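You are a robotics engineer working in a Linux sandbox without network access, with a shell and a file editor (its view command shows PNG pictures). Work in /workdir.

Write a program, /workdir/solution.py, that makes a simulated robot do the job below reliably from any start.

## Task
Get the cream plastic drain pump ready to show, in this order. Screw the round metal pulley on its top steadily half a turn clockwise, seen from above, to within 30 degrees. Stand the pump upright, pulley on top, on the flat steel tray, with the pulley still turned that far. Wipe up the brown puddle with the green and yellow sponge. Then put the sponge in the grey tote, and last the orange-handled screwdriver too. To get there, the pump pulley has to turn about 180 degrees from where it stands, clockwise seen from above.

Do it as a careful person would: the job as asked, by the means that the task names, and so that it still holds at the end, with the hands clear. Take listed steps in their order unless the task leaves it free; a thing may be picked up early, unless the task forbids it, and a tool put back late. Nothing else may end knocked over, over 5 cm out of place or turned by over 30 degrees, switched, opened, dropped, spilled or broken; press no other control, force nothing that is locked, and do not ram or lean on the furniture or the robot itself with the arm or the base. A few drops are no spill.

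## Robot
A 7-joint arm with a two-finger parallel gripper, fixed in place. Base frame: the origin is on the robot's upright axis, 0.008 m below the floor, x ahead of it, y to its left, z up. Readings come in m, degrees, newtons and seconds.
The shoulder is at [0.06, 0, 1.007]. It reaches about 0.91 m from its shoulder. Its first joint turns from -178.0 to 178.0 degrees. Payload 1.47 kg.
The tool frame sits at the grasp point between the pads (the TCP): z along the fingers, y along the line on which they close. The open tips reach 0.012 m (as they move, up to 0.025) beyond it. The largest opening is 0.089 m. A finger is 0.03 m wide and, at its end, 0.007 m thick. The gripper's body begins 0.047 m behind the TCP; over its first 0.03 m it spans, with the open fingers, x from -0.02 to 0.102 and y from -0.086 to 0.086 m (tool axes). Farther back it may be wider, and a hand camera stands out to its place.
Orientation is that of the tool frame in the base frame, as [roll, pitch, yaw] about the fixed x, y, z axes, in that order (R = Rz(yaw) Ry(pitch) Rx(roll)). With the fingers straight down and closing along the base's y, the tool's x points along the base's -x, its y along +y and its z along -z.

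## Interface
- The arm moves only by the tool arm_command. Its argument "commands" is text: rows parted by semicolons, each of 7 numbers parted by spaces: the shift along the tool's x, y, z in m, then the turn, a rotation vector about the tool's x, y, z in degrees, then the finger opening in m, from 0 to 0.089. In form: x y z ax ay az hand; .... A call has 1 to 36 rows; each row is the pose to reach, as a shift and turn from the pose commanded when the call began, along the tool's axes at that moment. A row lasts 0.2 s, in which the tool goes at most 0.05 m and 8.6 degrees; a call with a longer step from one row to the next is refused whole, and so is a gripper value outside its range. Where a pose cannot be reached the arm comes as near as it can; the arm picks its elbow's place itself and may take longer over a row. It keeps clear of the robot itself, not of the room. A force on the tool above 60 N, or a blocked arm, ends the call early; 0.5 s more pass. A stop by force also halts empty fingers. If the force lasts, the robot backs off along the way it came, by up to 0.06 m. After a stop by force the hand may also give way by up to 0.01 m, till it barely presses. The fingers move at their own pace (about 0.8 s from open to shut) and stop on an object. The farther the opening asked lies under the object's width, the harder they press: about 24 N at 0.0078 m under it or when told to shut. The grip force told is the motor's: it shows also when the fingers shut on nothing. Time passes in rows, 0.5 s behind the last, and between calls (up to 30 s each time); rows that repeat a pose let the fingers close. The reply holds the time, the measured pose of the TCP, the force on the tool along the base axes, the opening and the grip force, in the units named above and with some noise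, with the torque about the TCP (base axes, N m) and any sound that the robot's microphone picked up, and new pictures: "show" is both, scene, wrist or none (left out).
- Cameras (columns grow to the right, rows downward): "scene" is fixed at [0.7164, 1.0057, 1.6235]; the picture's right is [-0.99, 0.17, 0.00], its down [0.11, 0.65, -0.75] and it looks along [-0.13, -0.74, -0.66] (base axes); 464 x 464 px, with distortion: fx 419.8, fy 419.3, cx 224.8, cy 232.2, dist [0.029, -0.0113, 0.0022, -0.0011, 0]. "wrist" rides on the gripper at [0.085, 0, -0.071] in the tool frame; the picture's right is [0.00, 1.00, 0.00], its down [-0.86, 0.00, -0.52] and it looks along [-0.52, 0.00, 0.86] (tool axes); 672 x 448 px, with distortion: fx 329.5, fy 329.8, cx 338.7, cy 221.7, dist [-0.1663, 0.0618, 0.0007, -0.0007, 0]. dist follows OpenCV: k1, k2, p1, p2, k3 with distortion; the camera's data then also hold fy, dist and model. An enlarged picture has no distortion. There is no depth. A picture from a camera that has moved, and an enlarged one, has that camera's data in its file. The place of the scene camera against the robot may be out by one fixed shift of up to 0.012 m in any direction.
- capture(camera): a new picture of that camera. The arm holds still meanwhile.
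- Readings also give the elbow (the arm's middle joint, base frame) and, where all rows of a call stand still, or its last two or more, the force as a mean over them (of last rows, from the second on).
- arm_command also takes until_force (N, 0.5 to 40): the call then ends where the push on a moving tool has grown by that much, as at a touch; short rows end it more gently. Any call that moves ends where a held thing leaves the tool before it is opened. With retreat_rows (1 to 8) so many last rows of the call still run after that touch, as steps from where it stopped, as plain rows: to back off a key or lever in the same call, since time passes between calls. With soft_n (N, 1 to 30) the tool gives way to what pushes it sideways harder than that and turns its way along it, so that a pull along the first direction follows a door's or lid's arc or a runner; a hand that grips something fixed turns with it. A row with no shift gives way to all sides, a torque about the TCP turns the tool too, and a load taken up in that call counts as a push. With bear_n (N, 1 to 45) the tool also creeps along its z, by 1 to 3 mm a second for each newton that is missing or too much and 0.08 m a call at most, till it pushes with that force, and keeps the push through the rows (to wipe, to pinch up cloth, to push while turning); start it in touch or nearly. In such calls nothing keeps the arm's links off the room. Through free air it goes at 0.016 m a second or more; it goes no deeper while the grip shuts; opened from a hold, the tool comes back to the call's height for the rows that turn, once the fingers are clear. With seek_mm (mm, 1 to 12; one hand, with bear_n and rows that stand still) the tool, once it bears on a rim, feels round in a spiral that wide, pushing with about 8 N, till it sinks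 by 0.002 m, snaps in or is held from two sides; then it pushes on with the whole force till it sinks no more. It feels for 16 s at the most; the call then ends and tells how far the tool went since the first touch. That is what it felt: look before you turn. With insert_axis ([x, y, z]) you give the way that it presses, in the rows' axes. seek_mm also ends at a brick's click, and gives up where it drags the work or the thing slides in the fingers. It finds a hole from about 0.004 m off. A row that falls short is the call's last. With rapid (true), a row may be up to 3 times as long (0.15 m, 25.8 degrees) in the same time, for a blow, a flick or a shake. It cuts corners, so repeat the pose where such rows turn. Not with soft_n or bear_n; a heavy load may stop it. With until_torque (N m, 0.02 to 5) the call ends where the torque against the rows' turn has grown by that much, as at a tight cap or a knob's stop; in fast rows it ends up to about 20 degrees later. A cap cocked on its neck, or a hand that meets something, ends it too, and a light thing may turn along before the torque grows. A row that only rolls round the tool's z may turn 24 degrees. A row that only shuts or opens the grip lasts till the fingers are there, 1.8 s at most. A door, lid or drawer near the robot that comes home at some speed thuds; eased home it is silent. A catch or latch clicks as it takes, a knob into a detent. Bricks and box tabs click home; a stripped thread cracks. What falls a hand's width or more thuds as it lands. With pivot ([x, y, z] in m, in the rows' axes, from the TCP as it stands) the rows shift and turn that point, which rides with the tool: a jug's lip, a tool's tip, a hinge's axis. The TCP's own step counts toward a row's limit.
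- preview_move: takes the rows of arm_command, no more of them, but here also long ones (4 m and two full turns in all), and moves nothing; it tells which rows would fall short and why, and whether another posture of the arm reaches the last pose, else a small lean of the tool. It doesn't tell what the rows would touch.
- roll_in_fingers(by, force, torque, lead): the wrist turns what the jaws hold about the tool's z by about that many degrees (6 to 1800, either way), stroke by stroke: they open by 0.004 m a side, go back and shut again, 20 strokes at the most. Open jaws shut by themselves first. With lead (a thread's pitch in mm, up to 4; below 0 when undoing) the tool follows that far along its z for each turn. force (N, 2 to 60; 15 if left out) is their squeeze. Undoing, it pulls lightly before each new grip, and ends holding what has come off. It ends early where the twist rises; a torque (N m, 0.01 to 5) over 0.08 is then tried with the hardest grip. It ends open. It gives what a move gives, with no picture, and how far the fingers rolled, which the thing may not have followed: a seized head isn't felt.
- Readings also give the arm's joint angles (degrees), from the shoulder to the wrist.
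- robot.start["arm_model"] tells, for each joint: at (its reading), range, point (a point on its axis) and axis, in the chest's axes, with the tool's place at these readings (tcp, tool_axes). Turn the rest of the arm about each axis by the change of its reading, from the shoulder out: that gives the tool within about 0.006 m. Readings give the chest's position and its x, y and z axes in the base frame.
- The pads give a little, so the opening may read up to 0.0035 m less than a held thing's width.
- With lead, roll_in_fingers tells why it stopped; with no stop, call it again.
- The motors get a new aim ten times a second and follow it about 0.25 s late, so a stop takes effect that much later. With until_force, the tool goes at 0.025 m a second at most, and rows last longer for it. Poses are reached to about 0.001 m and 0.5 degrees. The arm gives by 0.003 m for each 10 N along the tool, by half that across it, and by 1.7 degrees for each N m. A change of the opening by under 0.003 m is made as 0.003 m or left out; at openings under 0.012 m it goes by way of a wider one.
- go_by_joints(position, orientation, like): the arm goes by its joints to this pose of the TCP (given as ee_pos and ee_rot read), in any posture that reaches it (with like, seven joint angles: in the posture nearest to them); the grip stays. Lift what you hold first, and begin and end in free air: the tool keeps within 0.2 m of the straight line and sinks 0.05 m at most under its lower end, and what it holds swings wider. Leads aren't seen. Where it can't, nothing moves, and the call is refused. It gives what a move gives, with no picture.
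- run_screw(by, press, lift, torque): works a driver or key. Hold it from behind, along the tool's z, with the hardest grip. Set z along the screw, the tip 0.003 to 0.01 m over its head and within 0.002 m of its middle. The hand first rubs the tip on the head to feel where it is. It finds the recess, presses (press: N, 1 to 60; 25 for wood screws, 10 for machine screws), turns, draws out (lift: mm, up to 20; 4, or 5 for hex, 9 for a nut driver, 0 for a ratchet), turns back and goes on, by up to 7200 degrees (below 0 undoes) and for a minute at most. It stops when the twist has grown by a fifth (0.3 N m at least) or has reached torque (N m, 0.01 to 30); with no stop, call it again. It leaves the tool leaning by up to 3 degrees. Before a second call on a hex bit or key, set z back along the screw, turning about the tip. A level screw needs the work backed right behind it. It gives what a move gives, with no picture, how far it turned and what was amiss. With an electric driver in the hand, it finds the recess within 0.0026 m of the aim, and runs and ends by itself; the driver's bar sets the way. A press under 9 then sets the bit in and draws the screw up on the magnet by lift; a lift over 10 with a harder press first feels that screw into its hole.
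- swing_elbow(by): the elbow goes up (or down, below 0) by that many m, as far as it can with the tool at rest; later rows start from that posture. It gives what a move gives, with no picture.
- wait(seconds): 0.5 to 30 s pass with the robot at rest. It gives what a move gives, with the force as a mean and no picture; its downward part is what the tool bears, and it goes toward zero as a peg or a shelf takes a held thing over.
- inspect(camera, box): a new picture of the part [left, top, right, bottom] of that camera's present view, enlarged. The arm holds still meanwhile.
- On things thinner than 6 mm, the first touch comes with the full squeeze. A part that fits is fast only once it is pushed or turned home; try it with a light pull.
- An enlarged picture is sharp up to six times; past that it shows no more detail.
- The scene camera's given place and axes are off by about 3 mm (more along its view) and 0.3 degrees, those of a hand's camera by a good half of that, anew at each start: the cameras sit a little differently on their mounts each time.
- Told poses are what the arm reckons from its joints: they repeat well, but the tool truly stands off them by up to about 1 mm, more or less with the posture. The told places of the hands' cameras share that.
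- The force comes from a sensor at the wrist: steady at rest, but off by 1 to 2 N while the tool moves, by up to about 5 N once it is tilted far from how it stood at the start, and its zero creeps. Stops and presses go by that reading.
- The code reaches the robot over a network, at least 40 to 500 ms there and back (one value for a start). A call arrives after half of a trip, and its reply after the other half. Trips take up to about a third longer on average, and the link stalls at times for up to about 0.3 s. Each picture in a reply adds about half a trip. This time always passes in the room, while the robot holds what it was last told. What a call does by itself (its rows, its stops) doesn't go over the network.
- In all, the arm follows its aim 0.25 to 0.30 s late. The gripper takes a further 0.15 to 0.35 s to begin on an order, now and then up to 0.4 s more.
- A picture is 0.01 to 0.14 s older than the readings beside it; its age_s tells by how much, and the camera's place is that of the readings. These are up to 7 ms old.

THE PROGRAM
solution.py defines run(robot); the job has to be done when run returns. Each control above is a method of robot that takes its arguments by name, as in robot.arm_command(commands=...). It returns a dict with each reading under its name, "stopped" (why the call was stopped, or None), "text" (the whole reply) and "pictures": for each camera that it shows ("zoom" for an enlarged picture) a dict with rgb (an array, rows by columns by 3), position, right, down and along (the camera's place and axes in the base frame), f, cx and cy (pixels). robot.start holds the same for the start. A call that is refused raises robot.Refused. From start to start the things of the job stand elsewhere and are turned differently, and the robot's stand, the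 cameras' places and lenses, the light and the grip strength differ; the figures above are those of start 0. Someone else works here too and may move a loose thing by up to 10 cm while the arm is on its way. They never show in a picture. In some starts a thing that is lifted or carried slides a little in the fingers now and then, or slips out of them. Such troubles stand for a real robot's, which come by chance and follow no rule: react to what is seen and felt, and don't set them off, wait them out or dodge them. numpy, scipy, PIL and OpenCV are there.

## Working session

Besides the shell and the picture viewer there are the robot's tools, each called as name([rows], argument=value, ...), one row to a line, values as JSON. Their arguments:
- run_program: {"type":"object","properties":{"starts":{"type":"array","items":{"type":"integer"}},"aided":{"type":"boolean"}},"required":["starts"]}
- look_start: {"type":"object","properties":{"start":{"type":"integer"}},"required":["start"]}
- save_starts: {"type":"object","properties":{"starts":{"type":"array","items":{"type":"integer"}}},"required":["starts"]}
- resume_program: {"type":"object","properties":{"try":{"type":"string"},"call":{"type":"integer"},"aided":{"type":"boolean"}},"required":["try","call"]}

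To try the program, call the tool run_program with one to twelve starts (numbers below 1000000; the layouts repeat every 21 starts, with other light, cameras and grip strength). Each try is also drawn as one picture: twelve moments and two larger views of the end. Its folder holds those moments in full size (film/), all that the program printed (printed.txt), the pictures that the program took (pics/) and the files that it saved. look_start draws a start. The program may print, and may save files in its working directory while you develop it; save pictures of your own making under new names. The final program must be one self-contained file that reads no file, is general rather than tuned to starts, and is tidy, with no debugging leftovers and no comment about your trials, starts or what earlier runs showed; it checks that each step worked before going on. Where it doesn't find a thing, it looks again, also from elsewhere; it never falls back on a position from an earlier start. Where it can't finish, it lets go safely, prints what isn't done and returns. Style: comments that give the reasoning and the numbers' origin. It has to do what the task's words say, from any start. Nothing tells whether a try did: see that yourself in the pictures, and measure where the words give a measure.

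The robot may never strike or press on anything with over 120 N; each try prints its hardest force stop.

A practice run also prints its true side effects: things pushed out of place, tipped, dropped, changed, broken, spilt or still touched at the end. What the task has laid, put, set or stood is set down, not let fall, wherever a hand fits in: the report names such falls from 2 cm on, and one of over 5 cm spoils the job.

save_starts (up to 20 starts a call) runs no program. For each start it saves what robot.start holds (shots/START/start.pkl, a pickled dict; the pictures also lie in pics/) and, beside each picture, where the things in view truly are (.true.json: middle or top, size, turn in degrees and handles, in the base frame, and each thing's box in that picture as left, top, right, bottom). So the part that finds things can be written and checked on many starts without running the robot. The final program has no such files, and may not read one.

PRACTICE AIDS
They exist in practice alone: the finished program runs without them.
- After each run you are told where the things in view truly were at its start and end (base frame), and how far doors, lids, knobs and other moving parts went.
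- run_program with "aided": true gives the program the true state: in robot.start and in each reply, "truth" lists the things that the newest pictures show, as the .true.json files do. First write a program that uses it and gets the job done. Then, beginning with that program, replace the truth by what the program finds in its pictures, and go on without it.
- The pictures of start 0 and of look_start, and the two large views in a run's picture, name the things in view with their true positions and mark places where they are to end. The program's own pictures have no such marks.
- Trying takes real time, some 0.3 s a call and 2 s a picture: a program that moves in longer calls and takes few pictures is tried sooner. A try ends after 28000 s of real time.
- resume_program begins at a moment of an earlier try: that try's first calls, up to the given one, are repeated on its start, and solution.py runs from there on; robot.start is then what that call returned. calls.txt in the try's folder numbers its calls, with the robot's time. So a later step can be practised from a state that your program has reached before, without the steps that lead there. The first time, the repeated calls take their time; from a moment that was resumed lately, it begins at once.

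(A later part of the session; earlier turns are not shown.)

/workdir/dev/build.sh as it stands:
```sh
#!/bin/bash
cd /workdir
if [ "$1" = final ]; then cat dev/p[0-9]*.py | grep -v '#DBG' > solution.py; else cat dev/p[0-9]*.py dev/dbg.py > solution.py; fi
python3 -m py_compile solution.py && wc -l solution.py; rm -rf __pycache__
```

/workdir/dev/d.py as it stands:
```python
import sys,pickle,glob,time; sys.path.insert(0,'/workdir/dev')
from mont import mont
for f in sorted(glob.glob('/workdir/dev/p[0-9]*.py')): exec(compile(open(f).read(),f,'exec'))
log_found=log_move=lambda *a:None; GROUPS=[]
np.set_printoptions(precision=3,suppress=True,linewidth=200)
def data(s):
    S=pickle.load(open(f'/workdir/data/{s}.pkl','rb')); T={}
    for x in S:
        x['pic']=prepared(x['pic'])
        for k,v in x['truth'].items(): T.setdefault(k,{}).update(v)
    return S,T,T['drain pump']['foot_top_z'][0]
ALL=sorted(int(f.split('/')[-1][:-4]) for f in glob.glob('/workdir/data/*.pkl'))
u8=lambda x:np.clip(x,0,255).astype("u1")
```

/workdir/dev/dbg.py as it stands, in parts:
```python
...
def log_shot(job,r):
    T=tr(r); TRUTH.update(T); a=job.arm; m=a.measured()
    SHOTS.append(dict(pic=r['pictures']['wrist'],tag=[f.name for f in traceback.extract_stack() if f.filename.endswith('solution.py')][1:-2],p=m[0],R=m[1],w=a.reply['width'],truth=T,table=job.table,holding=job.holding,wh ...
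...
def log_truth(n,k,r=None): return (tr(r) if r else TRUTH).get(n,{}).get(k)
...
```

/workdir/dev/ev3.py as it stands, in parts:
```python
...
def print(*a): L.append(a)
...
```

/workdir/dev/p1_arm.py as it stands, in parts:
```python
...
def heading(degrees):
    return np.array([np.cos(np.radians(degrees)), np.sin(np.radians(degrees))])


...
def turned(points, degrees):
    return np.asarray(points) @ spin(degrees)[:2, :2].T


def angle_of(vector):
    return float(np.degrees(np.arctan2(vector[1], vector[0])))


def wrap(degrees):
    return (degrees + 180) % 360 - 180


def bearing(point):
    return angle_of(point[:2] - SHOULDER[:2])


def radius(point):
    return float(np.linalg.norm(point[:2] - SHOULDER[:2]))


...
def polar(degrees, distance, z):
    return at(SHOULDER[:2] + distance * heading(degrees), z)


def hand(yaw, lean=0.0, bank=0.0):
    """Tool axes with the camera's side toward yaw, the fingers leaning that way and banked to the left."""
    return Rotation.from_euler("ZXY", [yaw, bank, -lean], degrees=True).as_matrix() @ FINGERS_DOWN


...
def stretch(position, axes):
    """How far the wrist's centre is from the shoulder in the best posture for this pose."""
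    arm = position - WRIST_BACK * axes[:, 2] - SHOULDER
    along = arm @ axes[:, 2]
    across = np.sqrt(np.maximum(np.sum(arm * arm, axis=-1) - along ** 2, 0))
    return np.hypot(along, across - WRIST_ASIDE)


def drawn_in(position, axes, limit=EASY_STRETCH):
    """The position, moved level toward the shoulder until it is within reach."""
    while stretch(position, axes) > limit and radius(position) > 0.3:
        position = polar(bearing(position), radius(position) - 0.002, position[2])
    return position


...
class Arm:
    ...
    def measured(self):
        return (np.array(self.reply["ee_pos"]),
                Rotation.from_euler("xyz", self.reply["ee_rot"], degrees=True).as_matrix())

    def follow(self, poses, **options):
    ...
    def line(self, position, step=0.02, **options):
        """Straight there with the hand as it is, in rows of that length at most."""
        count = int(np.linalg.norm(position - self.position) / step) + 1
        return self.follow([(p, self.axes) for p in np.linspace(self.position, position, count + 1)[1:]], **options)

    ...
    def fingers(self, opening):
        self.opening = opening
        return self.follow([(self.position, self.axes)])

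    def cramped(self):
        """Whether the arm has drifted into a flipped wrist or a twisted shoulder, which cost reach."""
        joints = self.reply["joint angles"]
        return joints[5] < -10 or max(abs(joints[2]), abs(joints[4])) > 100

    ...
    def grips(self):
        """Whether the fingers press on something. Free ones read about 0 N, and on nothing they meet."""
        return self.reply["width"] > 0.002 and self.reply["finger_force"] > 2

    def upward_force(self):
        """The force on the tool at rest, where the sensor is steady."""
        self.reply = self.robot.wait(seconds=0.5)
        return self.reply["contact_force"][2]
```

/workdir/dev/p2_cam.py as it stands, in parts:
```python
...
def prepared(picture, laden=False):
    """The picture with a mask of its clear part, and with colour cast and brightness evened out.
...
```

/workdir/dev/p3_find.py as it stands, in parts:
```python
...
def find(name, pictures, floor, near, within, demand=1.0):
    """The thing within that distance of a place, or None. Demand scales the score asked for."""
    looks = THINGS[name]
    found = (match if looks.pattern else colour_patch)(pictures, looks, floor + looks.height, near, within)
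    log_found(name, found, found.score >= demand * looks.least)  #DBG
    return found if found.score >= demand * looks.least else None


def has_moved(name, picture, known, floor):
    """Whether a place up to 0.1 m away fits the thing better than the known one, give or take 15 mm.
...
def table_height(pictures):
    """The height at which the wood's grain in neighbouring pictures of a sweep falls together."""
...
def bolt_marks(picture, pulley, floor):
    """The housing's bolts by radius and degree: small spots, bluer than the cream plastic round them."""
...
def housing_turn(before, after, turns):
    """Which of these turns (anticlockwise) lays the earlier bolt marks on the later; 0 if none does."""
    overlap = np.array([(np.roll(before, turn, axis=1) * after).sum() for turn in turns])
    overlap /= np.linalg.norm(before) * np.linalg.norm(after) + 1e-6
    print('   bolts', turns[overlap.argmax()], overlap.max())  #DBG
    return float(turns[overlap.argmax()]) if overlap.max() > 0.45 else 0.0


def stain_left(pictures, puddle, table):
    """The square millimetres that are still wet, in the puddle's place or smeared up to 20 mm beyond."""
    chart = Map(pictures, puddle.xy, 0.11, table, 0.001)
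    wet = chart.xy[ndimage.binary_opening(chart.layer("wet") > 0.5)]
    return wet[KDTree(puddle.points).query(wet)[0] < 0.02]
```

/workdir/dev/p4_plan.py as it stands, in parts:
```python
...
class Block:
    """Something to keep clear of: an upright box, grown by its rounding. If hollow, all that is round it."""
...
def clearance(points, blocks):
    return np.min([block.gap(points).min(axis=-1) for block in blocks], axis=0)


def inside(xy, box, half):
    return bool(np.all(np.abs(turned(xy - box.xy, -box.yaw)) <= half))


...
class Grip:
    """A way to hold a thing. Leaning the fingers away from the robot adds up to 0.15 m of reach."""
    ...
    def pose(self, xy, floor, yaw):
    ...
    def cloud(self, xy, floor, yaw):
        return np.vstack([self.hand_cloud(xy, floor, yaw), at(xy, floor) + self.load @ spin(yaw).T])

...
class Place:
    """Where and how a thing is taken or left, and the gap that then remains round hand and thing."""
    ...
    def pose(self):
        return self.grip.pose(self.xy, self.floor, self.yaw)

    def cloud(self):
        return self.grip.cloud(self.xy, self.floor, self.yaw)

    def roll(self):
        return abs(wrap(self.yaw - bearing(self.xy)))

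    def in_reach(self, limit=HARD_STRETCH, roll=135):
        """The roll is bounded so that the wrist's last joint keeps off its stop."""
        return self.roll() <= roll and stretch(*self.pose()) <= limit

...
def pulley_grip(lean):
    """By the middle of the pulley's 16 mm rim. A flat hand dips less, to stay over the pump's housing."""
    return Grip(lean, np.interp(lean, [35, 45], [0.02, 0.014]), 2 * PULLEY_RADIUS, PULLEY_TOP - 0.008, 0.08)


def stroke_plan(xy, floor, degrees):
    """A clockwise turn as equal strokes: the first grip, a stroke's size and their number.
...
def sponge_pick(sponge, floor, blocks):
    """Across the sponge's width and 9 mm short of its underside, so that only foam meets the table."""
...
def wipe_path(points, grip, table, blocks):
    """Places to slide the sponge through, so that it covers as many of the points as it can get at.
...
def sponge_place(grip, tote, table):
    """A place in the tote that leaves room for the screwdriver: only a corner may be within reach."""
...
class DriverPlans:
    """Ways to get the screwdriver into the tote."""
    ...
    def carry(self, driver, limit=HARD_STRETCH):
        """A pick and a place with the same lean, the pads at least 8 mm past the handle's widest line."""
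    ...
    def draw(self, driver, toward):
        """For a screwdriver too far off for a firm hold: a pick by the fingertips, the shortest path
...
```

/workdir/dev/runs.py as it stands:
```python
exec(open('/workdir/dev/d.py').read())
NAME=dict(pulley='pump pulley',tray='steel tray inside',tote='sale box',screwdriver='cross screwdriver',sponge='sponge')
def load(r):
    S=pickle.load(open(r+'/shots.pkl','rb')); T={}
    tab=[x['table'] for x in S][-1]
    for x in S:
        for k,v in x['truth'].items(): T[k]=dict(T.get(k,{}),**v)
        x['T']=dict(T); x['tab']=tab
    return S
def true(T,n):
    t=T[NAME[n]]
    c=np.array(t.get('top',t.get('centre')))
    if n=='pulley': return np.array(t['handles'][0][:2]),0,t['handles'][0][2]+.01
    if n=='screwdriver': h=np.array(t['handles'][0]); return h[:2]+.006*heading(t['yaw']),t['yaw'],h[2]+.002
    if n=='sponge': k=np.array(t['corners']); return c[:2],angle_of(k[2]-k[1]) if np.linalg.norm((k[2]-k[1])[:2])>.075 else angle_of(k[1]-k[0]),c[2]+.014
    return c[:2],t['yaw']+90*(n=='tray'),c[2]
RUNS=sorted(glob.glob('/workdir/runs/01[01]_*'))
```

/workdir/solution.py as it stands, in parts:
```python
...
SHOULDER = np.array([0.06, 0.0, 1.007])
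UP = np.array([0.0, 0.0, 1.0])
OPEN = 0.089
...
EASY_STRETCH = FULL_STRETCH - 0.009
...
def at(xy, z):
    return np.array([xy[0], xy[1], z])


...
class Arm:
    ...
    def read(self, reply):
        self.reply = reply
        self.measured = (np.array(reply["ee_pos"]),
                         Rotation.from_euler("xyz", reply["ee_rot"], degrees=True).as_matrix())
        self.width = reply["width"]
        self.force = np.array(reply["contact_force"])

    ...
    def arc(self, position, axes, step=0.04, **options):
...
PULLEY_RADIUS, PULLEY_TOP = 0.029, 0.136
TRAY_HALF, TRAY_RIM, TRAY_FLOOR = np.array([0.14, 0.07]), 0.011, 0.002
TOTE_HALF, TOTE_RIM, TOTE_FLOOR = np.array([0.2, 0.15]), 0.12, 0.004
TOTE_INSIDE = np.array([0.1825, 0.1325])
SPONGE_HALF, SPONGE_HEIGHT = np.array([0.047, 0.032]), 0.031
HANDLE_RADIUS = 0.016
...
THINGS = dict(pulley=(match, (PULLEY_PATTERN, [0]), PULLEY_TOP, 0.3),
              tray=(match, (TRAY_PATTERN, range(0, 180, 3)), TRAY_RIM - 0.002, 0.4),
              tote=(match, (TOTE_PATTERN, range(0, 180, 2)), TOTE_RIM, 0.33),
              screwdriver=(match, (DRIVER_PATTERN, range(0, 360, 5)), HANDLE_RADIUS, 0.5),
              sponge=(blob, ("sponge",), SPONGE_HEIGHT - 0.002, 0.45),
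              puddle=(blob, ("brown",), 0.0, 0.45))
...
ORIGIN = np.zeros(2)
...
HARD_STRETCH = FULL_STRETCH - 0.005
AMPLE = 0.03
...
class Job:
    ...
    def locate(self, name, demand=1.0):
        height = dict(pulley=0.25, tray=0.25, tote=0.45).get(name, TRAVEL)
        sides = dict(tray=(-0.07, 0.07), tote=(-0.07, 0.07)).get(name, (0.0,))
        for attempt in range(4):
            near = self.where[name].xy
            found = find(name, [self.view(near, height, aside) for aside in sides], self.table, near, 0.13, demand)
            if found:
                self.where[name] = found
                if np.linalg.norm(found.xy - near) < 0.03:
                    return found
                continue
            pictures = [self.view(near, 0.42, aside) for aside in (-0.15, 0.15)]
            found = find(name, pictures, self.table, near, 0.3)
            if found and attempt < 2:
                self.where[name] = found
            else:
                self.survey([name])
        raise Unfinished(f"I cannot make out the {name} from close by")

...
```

```bash
cd /workdir && cat > dev/p5_job.py <<'EOF'


# ------------------------------------------------------------------ looking, taking and leaving

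TRAVEL = 0.2  # the TCP's height over the table on its way: with a load it clears the pump and the tote
TOUCH = 3.5  # just clear of the 2 N by which the force may read wrong in motion
TRIES = 7  # rounds of a step: the work, the check, and enough to spare for several mishaps


class Unfinished(Exception):
    """A step cannot be done; the text says why."""


class Handler:
    """Keeps track of where the things are and of what the hand holds."""

    def __init__(self, robot):
        self.robot = robot
        self.arm = Arm(robot)
        self.table = None  # its height
        self.where = {}
        self.holding = None  # the name of what is in the hand
        self.pick = None  # and where it was taken

    def rise(self):
        arm = self.arm
        if arm.position[2] < self.table + TRAVEL - 0.005:
            return arm.line(drawn_in(at(arm.position, self.table + TRAVEL), arm.axes))
        return None

    def unfold(self):
        """Get back into the plain posture, high over the table's near edge where the hand can swing."""
        turn = bearing(self.arm.position)
        position = polar(turn, 0.52, self.table + 0.35)
        self.rise()
        self.arm.line(position)
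        self.arm.unfold(position, hand(turn, 30))

    def travel(self, position, axes):
        """Up, and over everything to above this pose; more slowly with a load."""
        goal, step = at(position, max(position[2], self.table + TRAVEL)), 0.03 if self.holding else 0.04
        stopped = self.rise() or self.arm.arc(goal, axes, step)
        if stopped and self.arm.cramped():
            self.unfold()
            stopped = self.arm.arc(goal, axes, step)
        return stopped

    def picture(self):
        reply = self.robot.capture(camera="wrist")
        log_shot(self, reply)  #DBG
        return prepared(reply["pictures"]["wrist"], laden=self.holding is not None)

    def view(self, xy, height, aside=0.0, bank=0.0):
        """A picture from as nearly over a place as the arm gets. At a lean of 31 the camera looks down."""
        if not self.holding:
            self.rise()
            self.arm.opening = OPEN
            if self.arm.cramped():
                self.unfold()
        turn = bearing(xy) + np.degrees(aside / radius(xy))
        for lean in range(35, 56):
            axes = hand(turn, lean, bank)
            # Held back by a quarter of its height, the hand has the place above the fingers in the picture.
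            position = polar(turn, radius(xy) - height / 4 - (lean - 35) * 0.005, self.table + height)
            if stretch(position, axes) <= EASY_STRETCH - 0.01:
                break
        self.travel(position, axes)
        return self.picture()

    def survey(self, names):
        """Sweep the camera over all that is within reach; for what is missing, again from farther out."""
        for turns, distance in ((range(-90, 91, 30), 0.47), (range(135, -136, -30), 0.56)):
            pictures = []
            for turn in turns:
                self.arm.arc(*lookout(turn, distance))
                pictures.append(self.picture())
            if self.table is None:
                self.table = table_height(pictures)
            found = {name: find(name, pictures, self.table, SHOULDER[:2], FARTHEST) for name in names}
            self.where.update({name: thing for name, thing in found.items() if thing})
            names = [name for name in names if not found[name]]
            if not names:
                return
        raise Unfinished("I cannot find the " + " or the ".join(names))

    def locate(self, name, half_hidden=False):
        """Look at a thing from close by. If it is gone, look from higher up, and then everywhere."""
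        # It is sought a little farther than the 0.1 m by which it may have been moved. Half hidden,
        # it may also score less, and is then first sought where it was.
        searches = [(0.13, 1.0), (0.02, 0.7), (0.13, 0.7)] if half_hidden else [(0.13, 1.0)]
        height, sides = CLOSE_VIEWS[name]
        for attempt in range(4):
            near = self.where[name].xy
            pictures = [self.view(near, height, aside) for aside in sides]
            found = next(filter(None, (find(name, pictures, self.table, near, *search) for search in searches)), None)
            if found and np.linalg.norm(found.xy - near) < 0.03:  # else it was seen too much from the side
                self.where[name] = found
                return found
            if not found and attempt < 2:
                found = find(name, [self.view(near, 0.42, aside) for aside in (-0.15, 0.15)], self.table, near, 0.3)
            if found:
                self.where[name] = found
            else:
                self.survey([name])
        raise Unfinished(f"I cannot make out the {name} from close by")

    def feel(self, xy, z):
        """By how much the fingertips meet something above the height z; infinite if they meet nothing."""
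        arm = self.arm
        for lean in range(0, 66, 5):
            probe = Place(Grip(lean, depth=0.0, width=0.02, height=0.0, opening=0.02), xy, z, bearing(xy))
            if probe.in_reach(EASY_STRETCH):
                break
        position, axes = probe.pose()
        arm.opening = probe.grip.opening
        # The camera gives heights to a few mm, so the touch comes well within this slow stretch.
        touched = (not (self.travel(position, axes) or arm.line(drawn_in(position + 0.025 * UP, axes)))
                   and arm.line(position - 0.015 * UP, step=0.003, until_force=TOUCH))
        excess = arm.measured()[0][2] - position[2]
        print('   FEEL', lean, round(excess, 4), round(z + excess, 4))  #DBG
        self.rise()
        return excess if touched else np.inf

    def floor_under(self, name):
        return self.table + TRAY_FLOOR * inside(self.where[name].xy, self.where["tray"], TRAY_HALF)

    def blocks(self, *names):
        blocks = []
        for name in names:
            thing = self.where[name]
            blocks += [Block(thing.xy + ahead * heading(thing.yaw), thing.yaw, np.array(half), self.table + top, rounding)
                       for ahead, half, top, rounding in SHAPES[name]]
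        return blocks

    def approach(self, name, pick):
        """Bring the open fingers round a thing. False if something is in the way or the thing is gone."""
        def gone():
            return has_moved(name, self.picture(), self.where[name], pick.floor)

        arm = self.arm
        position, axes = pick.pose()
        # The hand comes in halfway between from above and along its fingers.
        over = drawn_in(position + 0.045 * (UP - axes[:, 2]), axes)
        self.pick, arm.opening = pick, OPEN
        if self.travel(over, axes) or arm.line(over) or gone():
            return False
        arm.opening = pick.grip.opening
        if arm.line(position, step=0.005, until_force=TOUCH + 1):
            if np.linalg.norm(arm.position - position) > 0.006:
                arm.line(over)
                return False
            arm.line(arm.position + 0.002 * UP)  # so near the goal it has only brushed the table
        if gone():
            arm.line(over)
            return False
        return True

    def grasp(self, name):
        """Close on the thing, and check by the opening that it is held at the planned place."""
        arm, grip = self.arm, self.pick.grip
        arm.fingers(grip.width if name == "sponge" else 0.0)
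        if arm.grips() and abs(arm.reply["width"] - grip.width) < 0.007:  # twice what the pads give
            self.holding = name
        else:
            self.release()
        return self.holding is not None

    def holds(self):
        """Whether the thing is still in the hand. If it has slipped out, it is next sought under the hand."""
        if self.holding and not self.arm.grips():
            print(f"The {self.holding} has slipped out of the fingers.")
            self.where[self.holding].xy = self.arm.position[:2]
            self.holding = None
        return self.holding is not None

    def release(self):
        """Open and back out the way that the hand comes in."""
        arm = self.arm
        arm.fingers(self.pick.grip.opening)
        self.holding = None
        arm.line(drawn_in(arm.position + 0.025 * (UP - arm.axes[:, 2]), arm.axes, HARD_STRETCH), step=0.012)

    def lift(self, toward, blocks):
        """Lift what was just taken. It may lie at the table's edge, so if there is room go inward too."""
        arm = self.arm
        height, way = self.table + TRAVEL - arm.position[2], toward - self.pick.xy
        shift = at(way * height / max(height, np.linalg.norm(way)), height)  # at 45 degrees at the flattest
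        shift = drawn_in(arm.position + shift, arm.axes) - arm.position
        gaps = clearance(self.pick.cloud() + np.linspace(0, 1, 15)[:, None, None] * shift, blocks)
        print('   LIFT', np.round(shift, 3), gaps[0].round(3), gaps.min().round(3))  #DBG
        return arm.line(arm.position + shift) if gaps.min() > AMPLE / 2 else self.rise()

    def set_down(self, place, leeway=0.02):
        """Lower what is held till it touches. Let go if that is no more than leeway above the place's floor."""
        arm = self.arm
        position, axes = place.pose()
        if self.travel(position, axes) or not self.holds():
            return
        # The long way down allows for more error in the force; the last 8 mm are felt more finely.
        if not arm.line(position + 0.004 * UP, step=0.005, until_force=TOUCH + 1):
            arm.line(position - 0.004 * UP, step=0.002, until_force=TOUCH - 0.5)
        if self.holds() and arm.position[2] - position[2] < leeway:
            self.where[self.holding].xy = place.xy
            self.release()
        self.rise()

    def put_back(self):
        """If something is still held, leave it where it was taken, on whatever it meets there."""
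        if self.holds():
            self.set_down(self.pick, leeway=TRAVEL)
        if self.holds():
            raise Unfinished(f"the way is blocked for the {self.holding}")

    def let_go(self):
        """After a step that cannot be done: empty the hand without dropping anything, and get clear."""
        if self.holds():
            self.set_down(self.pick, leeway=TRAVEL)
        if self.holds():
            self.arm.line(at(self.arm.position, self.table), step=0.004, until_force=TOUCH)
            self.release()
        if self.table is not None:
            self.rise()


# ------------------------------------------------------------------ the job


class Job(Handler):
    def __init__(self, robot):
        super().__init__(robot)
        self.turn = 0.0  # of the pulley against the housing, clockwise
        self.marks = None  # the housing's bolts as last seen, and the turn at that time
        self.bare_spot = None  # table that is free once the sponge is gone

    def get_bearings(self):
        """Find all things, and feel the table's height on the tray's floor, which is flat and bare."""
        self.arm.unfold(*lookout(bearing(self.arm.position), 0.47))
        self.survey(list(THINGS))
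        self.bare_spot = (self.where["puddle"].xy + self.where["sponge"].xy) / 2
        for _ in range(3):
            error = self.feel(self.locate("tray").xy, self.table + TRAY_FLOOR)
            if abs(error) < TRAY_RIM:
                self.table += error
                return
        raise Unfinished("the tray is not where the camera puts it")

    def check_housing(self):
        """The pulley shows no mark, so its turn is the hand's, less what the housing has crept along."""
        pulley = self.locate("pulley")
        marks = bolt_marks(self.view(pulley.xy, CLOSE_VIEWS["pulley"][0]), pulley.xy, self.floor_under("pulley"))
        if self.marks:
            before, turn_then = self.marks
            # At most it has followed the hand all the way; 20 degrees are added for knocks.
            least, most = sorted([0, round(turn_then - self.turn)])
            self.turn += housing_turn(before, marks, np.arange(least - 20, most + 21))
        self.marks = marks, self.turn
        print('   TURN', self.turn, log_truth('pump pulley', 'now'), log_truth('drain pump', 'yaw'))  #DBG

    def turn_pulley(self, near_enough=10):
        """Aims at a third of the 30 degrees allowed, leaving the rest for the error of the count."""
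        for _ in range(TRIES):
            self.check_housing()
            if abs(180 - self.turn) < near_enough:
                return
            plan = stroke_plan(self.where["pulley"].xy, self.floor_under("pulley"), 180 - self.turn)
            if not plan:
                raise Unfinished("the pulley is out of reach")
            if self.approach("pulley", plan[0]):
                self.make_strokes(*plan)
            else:
                self.marks = None  # moved as a whole, the pump may face elsewhere with its pulley unchanged
        raise Unfinished(f"the pulley has turned by about {self.turn:.0f} degrees")

    def make_strokes(self, pick, stroke, count):
        def swing(step, press=0.0):
            return [pick.grip.pose(pick.xy, pick.floor - press, pick.yaw - turn)
                    for turn in np.linspace(0, stroke, int(abs(stroke) / step) + 2)]

        arm = self.arm
        for index in range(count):
            if index and arm.follow(swing(6)[::-1]):
                break
            if not self.grasp("pulley"):
                return
            # A steady 15 degrees a second. Aiming 0.7 mm low presses the foot on the table with some 3 N.
            stopped = arm.follow(swing(3, press=0.0007))
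            self.turn += wrap(pick.yaw - angle_of(arm.measured()[1][:, 0]))
            arm.fingers(pick.grip.opening)
            self.holding = None
            print('   TURN', self.turn, log_truth('pump pulley', 'now', arm.reply), log_truth('drain pump', 'yaw', arm.reply))  #DBG
            if stopped:
                break
        self.release()

    def stand_pump(self):
        level_spot = self.where["pulley"].xy
        for attempt in range(TRIES + 2):  # a pump on the rim takes two rounds
            tray, pulley = self.locate("tray", half_hidden=attempt > 0), self.locate("pulley")
            # Near the middle, a foot that is not flat on the floor rides on the rim, which is 9 mm higher.
            # That lifts the pulley by half as much at least; half of that again tells the two apart.
            if (inside(pulley.xy, tray, [TRAY_HALF[0] - FOOT_RADIUS - 0.01, 0.02])
                    and abs(self.feel(pulley.xy, self.table + TRAY_FLOOR + PULLEY_TOP)) < 0.0025):
                self.turn_pulley(near_enough=20)  # only looks, unless the turn was lost on the way
                return
            if not inside(pulley.xy, tray, TRAY_HALF + FOOT_RADIUS):
                level_spot = pulley.xy
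                self.carry_pump(tray.xy, self.table + TRAY_FLOOR)
            else:  # taken askew from the rim it would not fit into the tray: stand it up straight first
                self.carry_pump(level_spot, self.table)
        raise Unfinished("the pump does not stand flat on the tray")

    def carry_pump(self, xy, floor):
        """By the pulley, over its weight, and with no turn of the hand, so that the pulley keeps its own."""
        arm, start = self.arm, self.where["pulley"].xy
        for lean in range(20, 66, 5):  # the more upright the hand, the more of the pads is on the rim
            pick = Place(pulley_grip(lean), start, self.floor_under("pulley"), (bearing(start) + bearing(xy)) / 2)
            place = replace(pick, xy=xy, floor=floor)
            if pick.in_reach(EASY_STRETCH - 0.005) and place.in_reach(EASY_STRETCH - 0.005):
                break
        print('   CARRY', lean, xy)  #DBG
        marks, self.marks = self.marks, None  # they only hold if the pump is neither moved nor dropped
        if not self.approach("pulley", pick):
            return
        empty = arm.upward_force()
        if not self.grasp("pulley"):
            return
        goal = place.pose()[0]
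        over = goal + (self.table + TRAY_RIM + 0.015 - floor) * UP  # the foot clears the rim by 15 mm
        stopped = arm.line(at(arm.position, over[2]), step=0.008) or arm.line(over, step=0.015)
        arm.upward_force()  # a pause, so that no swing is taken for the touch
        if self.holds():
            arm.line(at(arm.position if stopped else goal, goal[2] - 0.01), step=0.003, until_force=TOUCH - 0.5)
            # Go on by millimetres until the floor bears all but a third of the pump's 4.7 N.
            for _ in range(12):
                if arm.upward_force() > empty - 1.5:
                    break
                arm.line(arm.position - 0.001 * UP)
        if self.holds():
            self.marks = marks
        self.where["pulley"].xy = xy + (arm.position - goal)[:2]
        self.release()

    def take_sponge(self):
        for _ in range(TRIES):
            self.locate("screwdriver")  # it lies close to sponge and puddle
            sponge, blocks = self.locate("sponge"), self.blocks("pulley", "tray", "tote", "screwdriver")
            pick = sponge_pick(sponge, self.floor_under("sponge"), blocks)
            if not pick:
                raise Unfinished("the sponge is out of reach")
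            print('   PICK', pick.grip.lean, pick.grip.bank, pick.roll())  #DBG
            if self.approach("sponge", pick) and self.grasp("sponge"):
                self.lift(self.bare_spot, blocks)
            if self.holds():
                return
        raise Unfinished("I cannot get hold of the sponge")

    def wipe(self, points):
        arm = self.arm
        path = wipe_path(points, replace(self.pick.grip, bank=0.0), self.table,
                         self.blocks("pulley", "tray", "tote", "screwdriver"))
        if not path:
            raise Unfinished("the sponge cannot get at the puddle")
        print('   WIPE', path[0].roll(), np.round([p.xy for p in path], 3).tolist())  #DBG
        down, axes = path[0].pose()
        if self.travel(down, axes) or arm.line(drawn_in(down + 0.04 * UP, axes, HARD_STRETCH)):
            return
        arm.line(down - 0.005 * UP, step=0.003, until_force=TOUCH)
        # 3 mm past the touch presses the foam flat; 5 mm of squash still leave the fingers 4 mm clear.
        level = max(arm.position[2] - 0.003, down[2] - 0.005)
        for place in path:
            if not self.holds() or arm.line(at(place.pose()[0], level), step=0.012):
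                return

    def wipe_puddle(self):
        self.locate("tote")  # now, as a held sponge will hide much of the picture
        puddle = self.locate("puddle")
        wet = puddle.points
        for _ in range(TRIES):
            if not self.holds():
                self.take_sponge()
            self.wipe(wet)
            # Banked to either side, the camera sees past the sponge.
            pictures = [self.view(puddle.xy, TRAVEL, bank=bank) for bank in (20, -20) if self.holds()]
            if self.holds():
                before, wet = len(wet), stain_left(pictures, puddle, self.table)
                print('   LEFT', len(wet), len(puddle.points))  #DBG
                if len(wet) < 0.005 * len(puddle.points):  # no more than a knot in the wood may show
                    return
                if len(wet) > before / 2:  # it sits badly in the fingers, or something is in its way
                    self.put_back()
        raise Unfinished("some of the puddle is left")

    def in_tote(self, name):
        tote = self.locate("tote")
        return inside(self.locate(name).xy, tote, TOTE_INSIDE)

    def stow_sponge(self):
        for _ in range(TRIES):
            if not self.holds():
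                if self.in_tote("sponge"):
                    return
                self.take_sponge()
            place = sponge_place(self.pick.grip, self.where["tote"], self.table)
            if not place:
                raise Unfinished("the tote is out of reach")
            print('   PLACE', place.xy, place.roll(), place.gap)  #DBG
            self.set_down(place)
            self.put_back()
        raise Unfinished("the sponge is not in the tote")

    def stow_driver(self):
        for _ in range(TRIES + 2):  # drawing it nearer may take two rounds
            if self.in_tote("screwdriver"):
                return
            driver, blocks = self.where["screwdriver"], self.blocks("pulley", "tray", "tote")
            plans = DriverPlans(self.where["tote"], self.table, blocks, self.blocks("sponge"))
            plan = plans.carry(driver)
            if not plan:
                self.draw_driver(plans.draw(driver, self.bare_spot))
                continue
            pick, place = plan
            print('   PICK', pick.grip.lean, pick.grip.bank, pick.grip.depth, pick.roll(), 'PLACE', place.xy, place.roll(), place.gap)  #DBG
            if self.approach("screwdriver", pick) and self.grasp("screwdriver"):
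                self.lift(self.bare_spot, blocks)
            if self.holds():
                self.set_down(place)
            self.put_back()
        raise Unfinished("the screwdriver is not in the tote")

    def draw_driver(self, plan):
        if not plan:
            raise Unfinished("I find no way to reach the screwdriver and take it to the tote")
        pick, path, lying = plan
        print('   DRAW', pick.grip.width, pick.grip.lean, pick.grip.bank, pick.grip.depth, pick.roll(), lying)  #DBG
        if self.approach("screwdriver", pick) and self.grasp("screwdriver"):
            self.arm.follow([place.pose() for place in path])
            if self.holds():
                self.arm.line(self.arm.position - (path[-1].floor - self.table) * UP, step=0.002, until_force=TOUCH)
                self.where["screwdriver"] = lying
            self.release()

    def check_pump(self):
        """A last look, which leaves the hand clear. 10 mm are more than two looks differ by."""
        left_at = self.where["pulley"].xy
        if np.linalg.norm(self.locate("pulley").xy - left_at) > 0.01:
            self.marks = None
            self.stand_pump()


def run(robot):
    job = Job(robot)
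    steps = [("find the things", job.get_bearings),
             ("turn the pulley", job.turn_pulley),
             ("stand the pump on the tray", job.stand_pump),
             ("wipe up the puddle", job.wipe_puddle),
             ("put the sponge in the tote", job.stow_sponge),
             ("put the screwdriver in the tote", job.stow_driver),
             ("check that the pump still stands on the tray", job.check_pump)]
    for index, (name, step) in enumerate(steps):
        try:
            step()
        except (Unfinished, robot.Refused) as reason:
            print(f"Stopped: {reason}. Not done: " + "; ".join(name for name, _ in steps[index:]) + ".")
            job.let_go()
            return
        print(f"Done: {name}.")
EOF
python3 - <<'EOF'
s=open('/workdir/dev/p5_job.py').read()
s=s.replace('''TRIES = 7  # rounds of a step: the work, the check, and enough to spare for several mishaps
''','''TRIES = 7  # rounds of a step: the work, the check, and enough to spare for several mishaps
FARTHEST = 1.05  # from the shoulder: the arm's reach, and half a tote

# For a close look: the hand's height, at which the whole thing shows, and its offsets to the side.
# Things known by their edges are seen from two places, as a glare or a wall may hide an edge in one.
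CLOSE_VIEWS = dict(pulley=(0.25, [0.0]), tray=(0.25, [-0.07, 0.07]), tote=(0.45, [-0.07, 0.07]),
                   screwdriver=(0.22, [-0.05, 0.05]), sponge=(TRAVEL, [0.0]), puddle=(TRAVEL, [0.0]))
# The things as blocks: offset along the thing, half sizes, top and rounding.
SHAPES = dict(pulley=[(0, ORIGIN, HOUSING_TOP, NOZZLE_RADIUS), (0, ORIGIN, TRAY_FLOOR + PULLEY_TOP, 0.045)],
              tray=[(0, TRAY_HALF, TRAY_RIM, 0)], tote=[(0, TOTE_HALF, TOTE_RIM, 0)],
              sponge=[(0, SPONGE_HALF, TOTE_FLOOR + SPONGE_HEIGHT, 0)],
              screwdriver=[(0, (HANDLE_HALF - HANDLE_RADIUS, 0), 2 * HANDLE_RADIUS, HANDLE_RADIUS),
                           (0.1, (0.05, 0.004), 0.02, 0)])


def lookout(turn, distance):
    """A pose high over the table, from which the camera sees from the table's edge to beyond reach."""
    return polar(turn, distance, SHOULDER[2] + 0.25), hand(turn, 42)
''')
s=s.replace('''        self.bare_spot = None  # table that is free once the sponge is gone
''','''        self.pump_spot = None  # where the pump last stood flat on the table
        self.bare_spot = None  # table that is free once the sponge is gone
''').replace('''        level_spot = self.where["pulley"].xy
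        for attempt''','''        for attempt''').replace('level_spot','self.pump_spot').replace('''        self.bare_spot = (self.where["puddle"]''','''        self.pump_spot = self.where["pulley"].xy
        self.bare_spot = (self.where["puddle"]''')
s=s.replace('''        for attempt in range(TRIES + 2):  # a pump on the rim takes two rounds
            tray, pulley = self.locate("tray", half_hidden=attempt > 0), self.locate("pulley")
''','''        for _ in range(TRIES + 2):  # a pump on the rim takes two rounds
            tray, pulley = self.locate("tray", half_hidden=True), self.locate("pulley")
''')
open('/workdir/dev/p5_job.py','w').write(s)
EOF
dev/build.sh; python3 - <<'EOF'
exec(open('/workdir/dev/runs.py').read())
for s in ALL:
    S,T,tab=data(s)
    c,y,_=true(T,'tray'); p=true(T,'pulley')[0]
    print(s,np.round(turned(p-c,-y),3),end=' | ')
EOF
```

```text
1413 solution.py
0 [-0.097  0.221] | 1 [ 0.104 -0.191] | 2 [ 0.097 -0.264] | 3 [-0.058 -0.222] | 4 [ 0.099 -0.223] | 5 [-0.085  0.168] | 6 [ 0.091 -0.272] | 7 [ 0.096 -0.172] | 8 [-0.095  0.222] | 9 [-0.098  0.221] | 10 [-0.097  0.222] | 11 [-0.096  0.222] | 
```

run_program(starts=[1,12,15,17,19,20], aided=true)

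```text
start 1: the program ran to its end; ended at 614 s after 270 calls; force stops 0; side effects: none; picture: runs/012_start1/film.png
truly, at the start (base frame, m): pump pulley middle [0.853, 0.153, 0.879], turned to 0.0 degrees (shut 0.0, open 360.0); drain pump middle [0.864, 0.168, 0.809], turned 94.0 degrees; steel tray inside top [0.664, 0.046, 0.756], turned 1.0 degrees; sponge middle [0.552, 0.294, 0.771]; sale box top [0.77, -0.322, 0.758], turned -20.0 degrees; cross screwdriver middle [0.561, 0.593, 0.77], turned 73.0 degrees
truly, at the end (base frame, m): pump pulley middle [0.666, 0.045, 0.881], turned to -172.5 degrees (shut 0.0, open 360.0); drain pump middle [0.679, 0.059, 0.811], turned 88.0 degrees; sponge middle [0.833, -0.318, 0.775]; sale box top [0.77, -0.322, 0.758], turned -20.0 degrees; cross screwdriver middle [0.561, 0.593, 0.77], turned 73.0 degrees; thrust washer bag middle [0.857, 0.56, 0.757], turned 94.0 degrees; thrust washer bag middle [0.879, 0.411, 0.757], turned 94.0 degrees
truly, parts that move: pump pulley turns from 0 (shut) to 360 (open) degrees: 0 at the start, -172.5 to 0 on the way, -172.5 at the end; fifty cent push bar slides from 0 (shut) to 58 (open) mm: -0 at the start, -0 to -0 on the way, -0 at the end; seventy-five cent push bar slides from 0 (shut) to 58 (open) mm: -0 at the start, -0 to -0 on the way, -0 at the end; caster stem turns from 0 (shut) to 360 (open) degrees: 0 at the start, 0 to 0 on the way, 0 at the end; caster stem turns from 0 (shut) to 360 (open) degrees: -0 at the start, -0 to -0 on the way, -0 at the end; caster wheel turns from 0 (shut) to 360 (open) degrees: -0 at the start, -0 to -0 on the way, -0 at the end; caster wheel turns from 0 (shut) to 360 (open) degrees: 0 at the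 start, 0 to 0 on the way, 0 at the end; caster stem turns from 0 (shut) to 360 (open) degrees: 0 at the start, 0 to 0 on the way, 0 at the end
Stopped: the screwdriver is not in the tote. Not done: put the screwdriver in the tote; check that the pump still stands on the tray.

start 12: the program ran to its end; ended at 343 s after 166 calls; force stops 0; side effects: none; picture: runs/012_start12/film.png
truly, at the start (base frame, m): pump pulley middle [0.842, 0.099, 0.889], turned to 0.0 degrees (shut 0.0, open 360.0); drain pump middle [0.854, 0.114, 0.82], turned 91.0 degrees; steel tray inside top [0.622, -0.001, 0.767], turned -179.0 degrees; sponge middle [0.566, 0.276, 0.781]; sale box top [0.663, -0.44, 0.769], turned 95.0 degrees; cross screwdriver middle [0.591, 0.468, 0.78], turned -66.0 degrees
truly, at the end (base frame, m): pump pulley middle [0.624, -0.002, 0.891], turned to -172.4 degrees (shut 0.0, open 360.0); drain pump middle [0.638, 0.012, 0.822], turned 84.0 degrees; sponge middle [0.706, -0.521, 0.785]; sale box top [0.663, -0.44, 0.769], turned 95.0 degrees; cross screwdriver middle [0.631, -0.357, 0.784], turned 144.0 degrees; steel tray middle [0.623, -0.001, 0.77], turned -179.0 degrees
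truly, parts that move: pump pulley turns from 0 (shut) to 360 (open) degrees: 0 at the start, -172.4 to 0 on the way, -172.4 at the end; fifty cent push bar slides from 0 (shut) to 58 (open) mm: -0 at the start, -0 to -0 on the way, -0 at the end; seventy-five cent push bar slides from 0 (shut) to 58 (open) mm: -0 at the start, -0 to -0 on the way, -0 at the end; caster stem turns from 0 (shut) to 360 (open) degrees: 0 at the start, 0 to 0 on the way, 0 at the end; caster stem turns from 0 (shut) to 360 (open) degrees: 0 at the start, 0 to 0 on the way, 0 at the end; caster stem turns from 0 (shut) to 360 (open) degrees: -0 at the start, -0 to -0 on the way, -0 at the end

start 15: the program ran to its end; ended at 471 s after 250 calls; force stops 0; side effects: none; picture: runs/012_start15/film.png
truly, at the start (base frame, m): pump pulley middle [0.886, 0.09, 0.882], turned to 0.0 degrees (shut 0.0, open 360.0); drain pump middle [0.899, 0.103, 0.813], turned 86.0 degrees; steel tray inside top [0.658, 0.009, 0.76], turned 176.0 degrees; sponge middle [0.646, 0.269, 0.774]; cross screwdriver middle [0.662, 0.484, 0.773], turned 50.0 degrees
truly, at the end (base frame, m): pump pulley middle [0.661, 0.011, 0.884], turned to -178.0 degrees (shut 0.0, open 360.0); drain pump middle [0.677, 0.021, 0.815], turned 73.0 degrees; sponge middle [0.773, -0.372, 0.778], turned -43.0 degrees; sale box top [0.822, -0.321, 0.762], turned 176.0 degrees; cross screwdriver middle [0.829, -0.281, 0.774], turned 164.0 degrees; steel tray middle [0.658, 0.009, 0.763], turned 176.0 degrees; sale box middle [0.822, -0.321, 0.818], turned 176.0 degrees
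truly, parts that move: pump pulley turns from 0 (shut) to 360 (open) degrees: 0 at the start, -178 to 0 on the way, -178 at the end; fifty cent push bar slides from 0 (shut) to 58 (open) mm: -0 at the start, -0 to -0 on the way, -0 at the end; seventy-five cent push bar slides from 0 (shut) to 58 (open) mm: -0 at the start, -0 to -0 on the way, -0 at the end; caster stem turns from 0 (shut) to 360 (open) degrees: -0 at the start, -0 to -0 on the way, -0 at the end; caster stem turns from 0 (shut) to 360 (open) degrees: 0 at the start, 0 to 0 on the way, 0 at the end; caster stem turns from 0 (shut) to 360 (open) degrees: -0 at the start, -0 to -0 on the way, -0 at the end; caster wheel turns from 0 (shut) to 360 (open) degrees: -0 at the start, -0 to -0 on the way, -0 at the end; caster wheel turns from 0 (shut) to 360 (open) degrees: 0 at the start, 0 to 0 on the way, 0 at the end
The screwdriver has slipped out of the fingers.

start 17: the program ran to its end; ended at 400 s after 184 calls; force stops 0; side effects: none; picture: runs/012_start17/film.png
truly, at the start (base frame, m): pump pulley middle [0.563, 0.665, 0.883], turned to 0.0 degrees (shut 0.0, open 360.0); drain pump middle [0.563, 0.684, 0.813], turned 130.0 degrees; steel tray inside top [0.439, 0.454, 0.76], turned -120.0 degrees; sponge middle [0.248, 0.625, 0.775]; cross screwdriver middle [0.151, 0.829, 0.774], turned -154.0 degrees
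truly, at the end (base frame, m): pump pulley middle [0.44, 0.453, 0.885], turned to -171.8 degrees (shut 0.0, open 360.0); drain pump middle [0.443, 0.472, 0.815], turned 122.0 degrees; sponge middle [0.818, 0.326, 0.779]; sale box top [0.744, 0.271, 0.762], turned -136.0 degrees; cross screwdriver middle [0.703, 0.26, 0.778], turned -88.0 degrees; steel tray middle [0.439, 0.455, 0.764], turned -120.0 degrees; sale box middle [0.744, 0.271, 0.818], turned -136.0 degrees
truly, parts that move: pump pulley turns from 0 (shut) to 360 (open) degrees: 0 at the start, -172.4 to 0 on the way, -171.8 at the end; seventy-five cent push bar slides from 0 (shut) to 58 (open) mm: -0 at the start, -0 to -0 on the way, -0 at the end; fifty cent push bar slides from 0 (shut) to 58 (open) mm: -0 at the start, -0 to -0 on the way, -0 at the end; caster stem turns from 0 (shut) to 360 (open) degrees: -0 at the start, -0 to -0 on the way, -0 at the end; caster stem turns from 0 (shut) to 360 (open) degrees: 0 at the start, 0 to 0 on the way, 0 at the end; caster stem turns from 0 (shut) to 360 (open) degrees: -0 at the start, -0 to -0 on the way, -0 at the end; caster wheel turns from 0 (shut) to 360 (open) degrees: -0 at the start, -0 to -0 on the way, -0 at the end; caster wheel turns from 0 (shut) to 360 (open) degrees: 0 at the start, 0 to 0 on the way, 0 at the end

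start 19: the program ran to its end; ended at 901 s after 335 calls; force stops 0; side effects: none; picture: runs/012_start19/film.png
truly, at the start (base frame, m): pump pulley middle [0.813, 0.301, 0.894], turned to 0.0 degrees (shut 0.0, open 360.0); drain pump middle [0.823, 0.317, 0.824], turned 97.0 degrees; steel tray inside top [0.627, 0.182, 0.771], turned 171.0 degrees; sponge middle [0.51, 0.505, 0.786]; cross screwdriver middle [0.506, 0.704, 0.785], turned -135.0 degrees
truly, at the end (base frame, m): pump pulley middle [0.629, 0.182, 0.896], turned to -173.0 degrees (shut 0.0, open 360.0); drain pump middle [0.641, 0.197, 0.826], turned 90.0 degrees; sponge middle [0.754, -0.23, 0.79]; sale box top [0.814, -0.183, 0.774], turned -179.0 degrees; cross screwdriver middle [0.87, -0.158, 0.789], turned 165.0 degrees; steel tray middle [0.627, 0.182, 0.775], turned 171.0 degrees
truly, parts that move: pump pulley turns from 0 (shut) to 360 (open) degrees: 0 at the start, -173 to 0.2 on the way, -173 at the end; fifty cent push bar slides from 0 (shut) to 58 (open) mm: -0 at the start, -0 to -0 on the way, -0 at the end; seventy-five cent push bar slides from 0 (shut) to 58 (open) mm: -0 at the start, -0 to -0 on the way, -0 at the end; caster stem turns from 0 (shut) to 360 (open) degrees: -0 at the start, -0 to -0 on the way, -0 at the end; caster stem turns from 0 (shut) to 360 (open) degrees: 0 at the start, 0 to 0 on the way, 0 at the end; caster stem turns from 0 (shut) to 360 (open) degrees: -0 at the start, -0 to -0 on the way, -0 at the end; caster wheel turns from 0 (shut) to 360 (open) degrees: -0 at the start, -0 to -0 on the way, -0 at the end; caster wheel turns from 0 (shut) to 360 (open) degrees: -0 at the start, -0 to -0 on the way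, -0 at the end

start 20: the program ran to its end; ended at 314 s after 168 calls; force stops 0; side effects: none; picture: runs/012_start20/film.png
truly, at the start (base frame, m): pump pulley middle [0.866, 0.212, 0.882], turned to 0.0 degrees (shut 0.0, open 360.0); drain pump middle [0.877, 0.227, 0.813], turned 94.0 degrees; steel tray inside top [0.651, 0.101, 0.76], turned -176.0 degrees; sponge middle [0.57, 0.473, 0.774]; sale box top [0.862, -0.205, 0.762], turned -176.0 degrees; cross screwdriver middle [0.617, 0.683, 0.773], turned 38.0 degrees; steel tray middle [0.651, 0.101, 0.763], turned -176.0 degrees
truly, at the end (base frame, m): pump pulley middle [0.653, 0.103, 0.884], turned to -170.5 degrees (shut 0.0, open 360.0); drain pump middle [0.666, 0.116, 0.815], turned 84.0 degrees; sponge middle [0.822, -0.262, 0.778]; sale box top [0.862, -0.205, 0.762], turned -176.0 degrees; cross screwdriver middle [0.926, -0.191, 0.777], turned -16.0 degrees; steel tray middle [0.651, 0.101, 0.763], turned -176.0 degrees
truly, parts that move: pump pulley turns from 0 (shut) to 360 (open) degrees: 0 at the start, -170.9 to 0.2 on the way, -170.5 at the end; seventy-five cent push bar slides from 0 (shut) to 58 (open) mm: -0 at the start, -0 to -0 on the way, -0 at the end; fifty cent push bar slides from 0 (shut) to 58 (open) mm: -0 at the start, -0 to -0 on the way, -0 at the end; caster stem turns from 0 (shut) to 360 (open) degrees: -0 at the start, -0 to -0 on the way, -0 at the end; caster wheel turns from 0 (shut) to 360 (open) degrees: -0 at the start, -0 to -0 on the way, -0 at the end; caster wheel turns from 0 (shut) to 360 (open) degrees: 0 at the start, 0 to 0 on the way, 0 at the end; caster stem turns from 0 (shut) to 360 (open) degrees: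 -0 at the start, -0 to -0 on the way, -0 at the end; caster stem turns from 0 (shut) to 360 (open) degrees: 0 at the start, 0 to 0 on the way, 0 at the end
```

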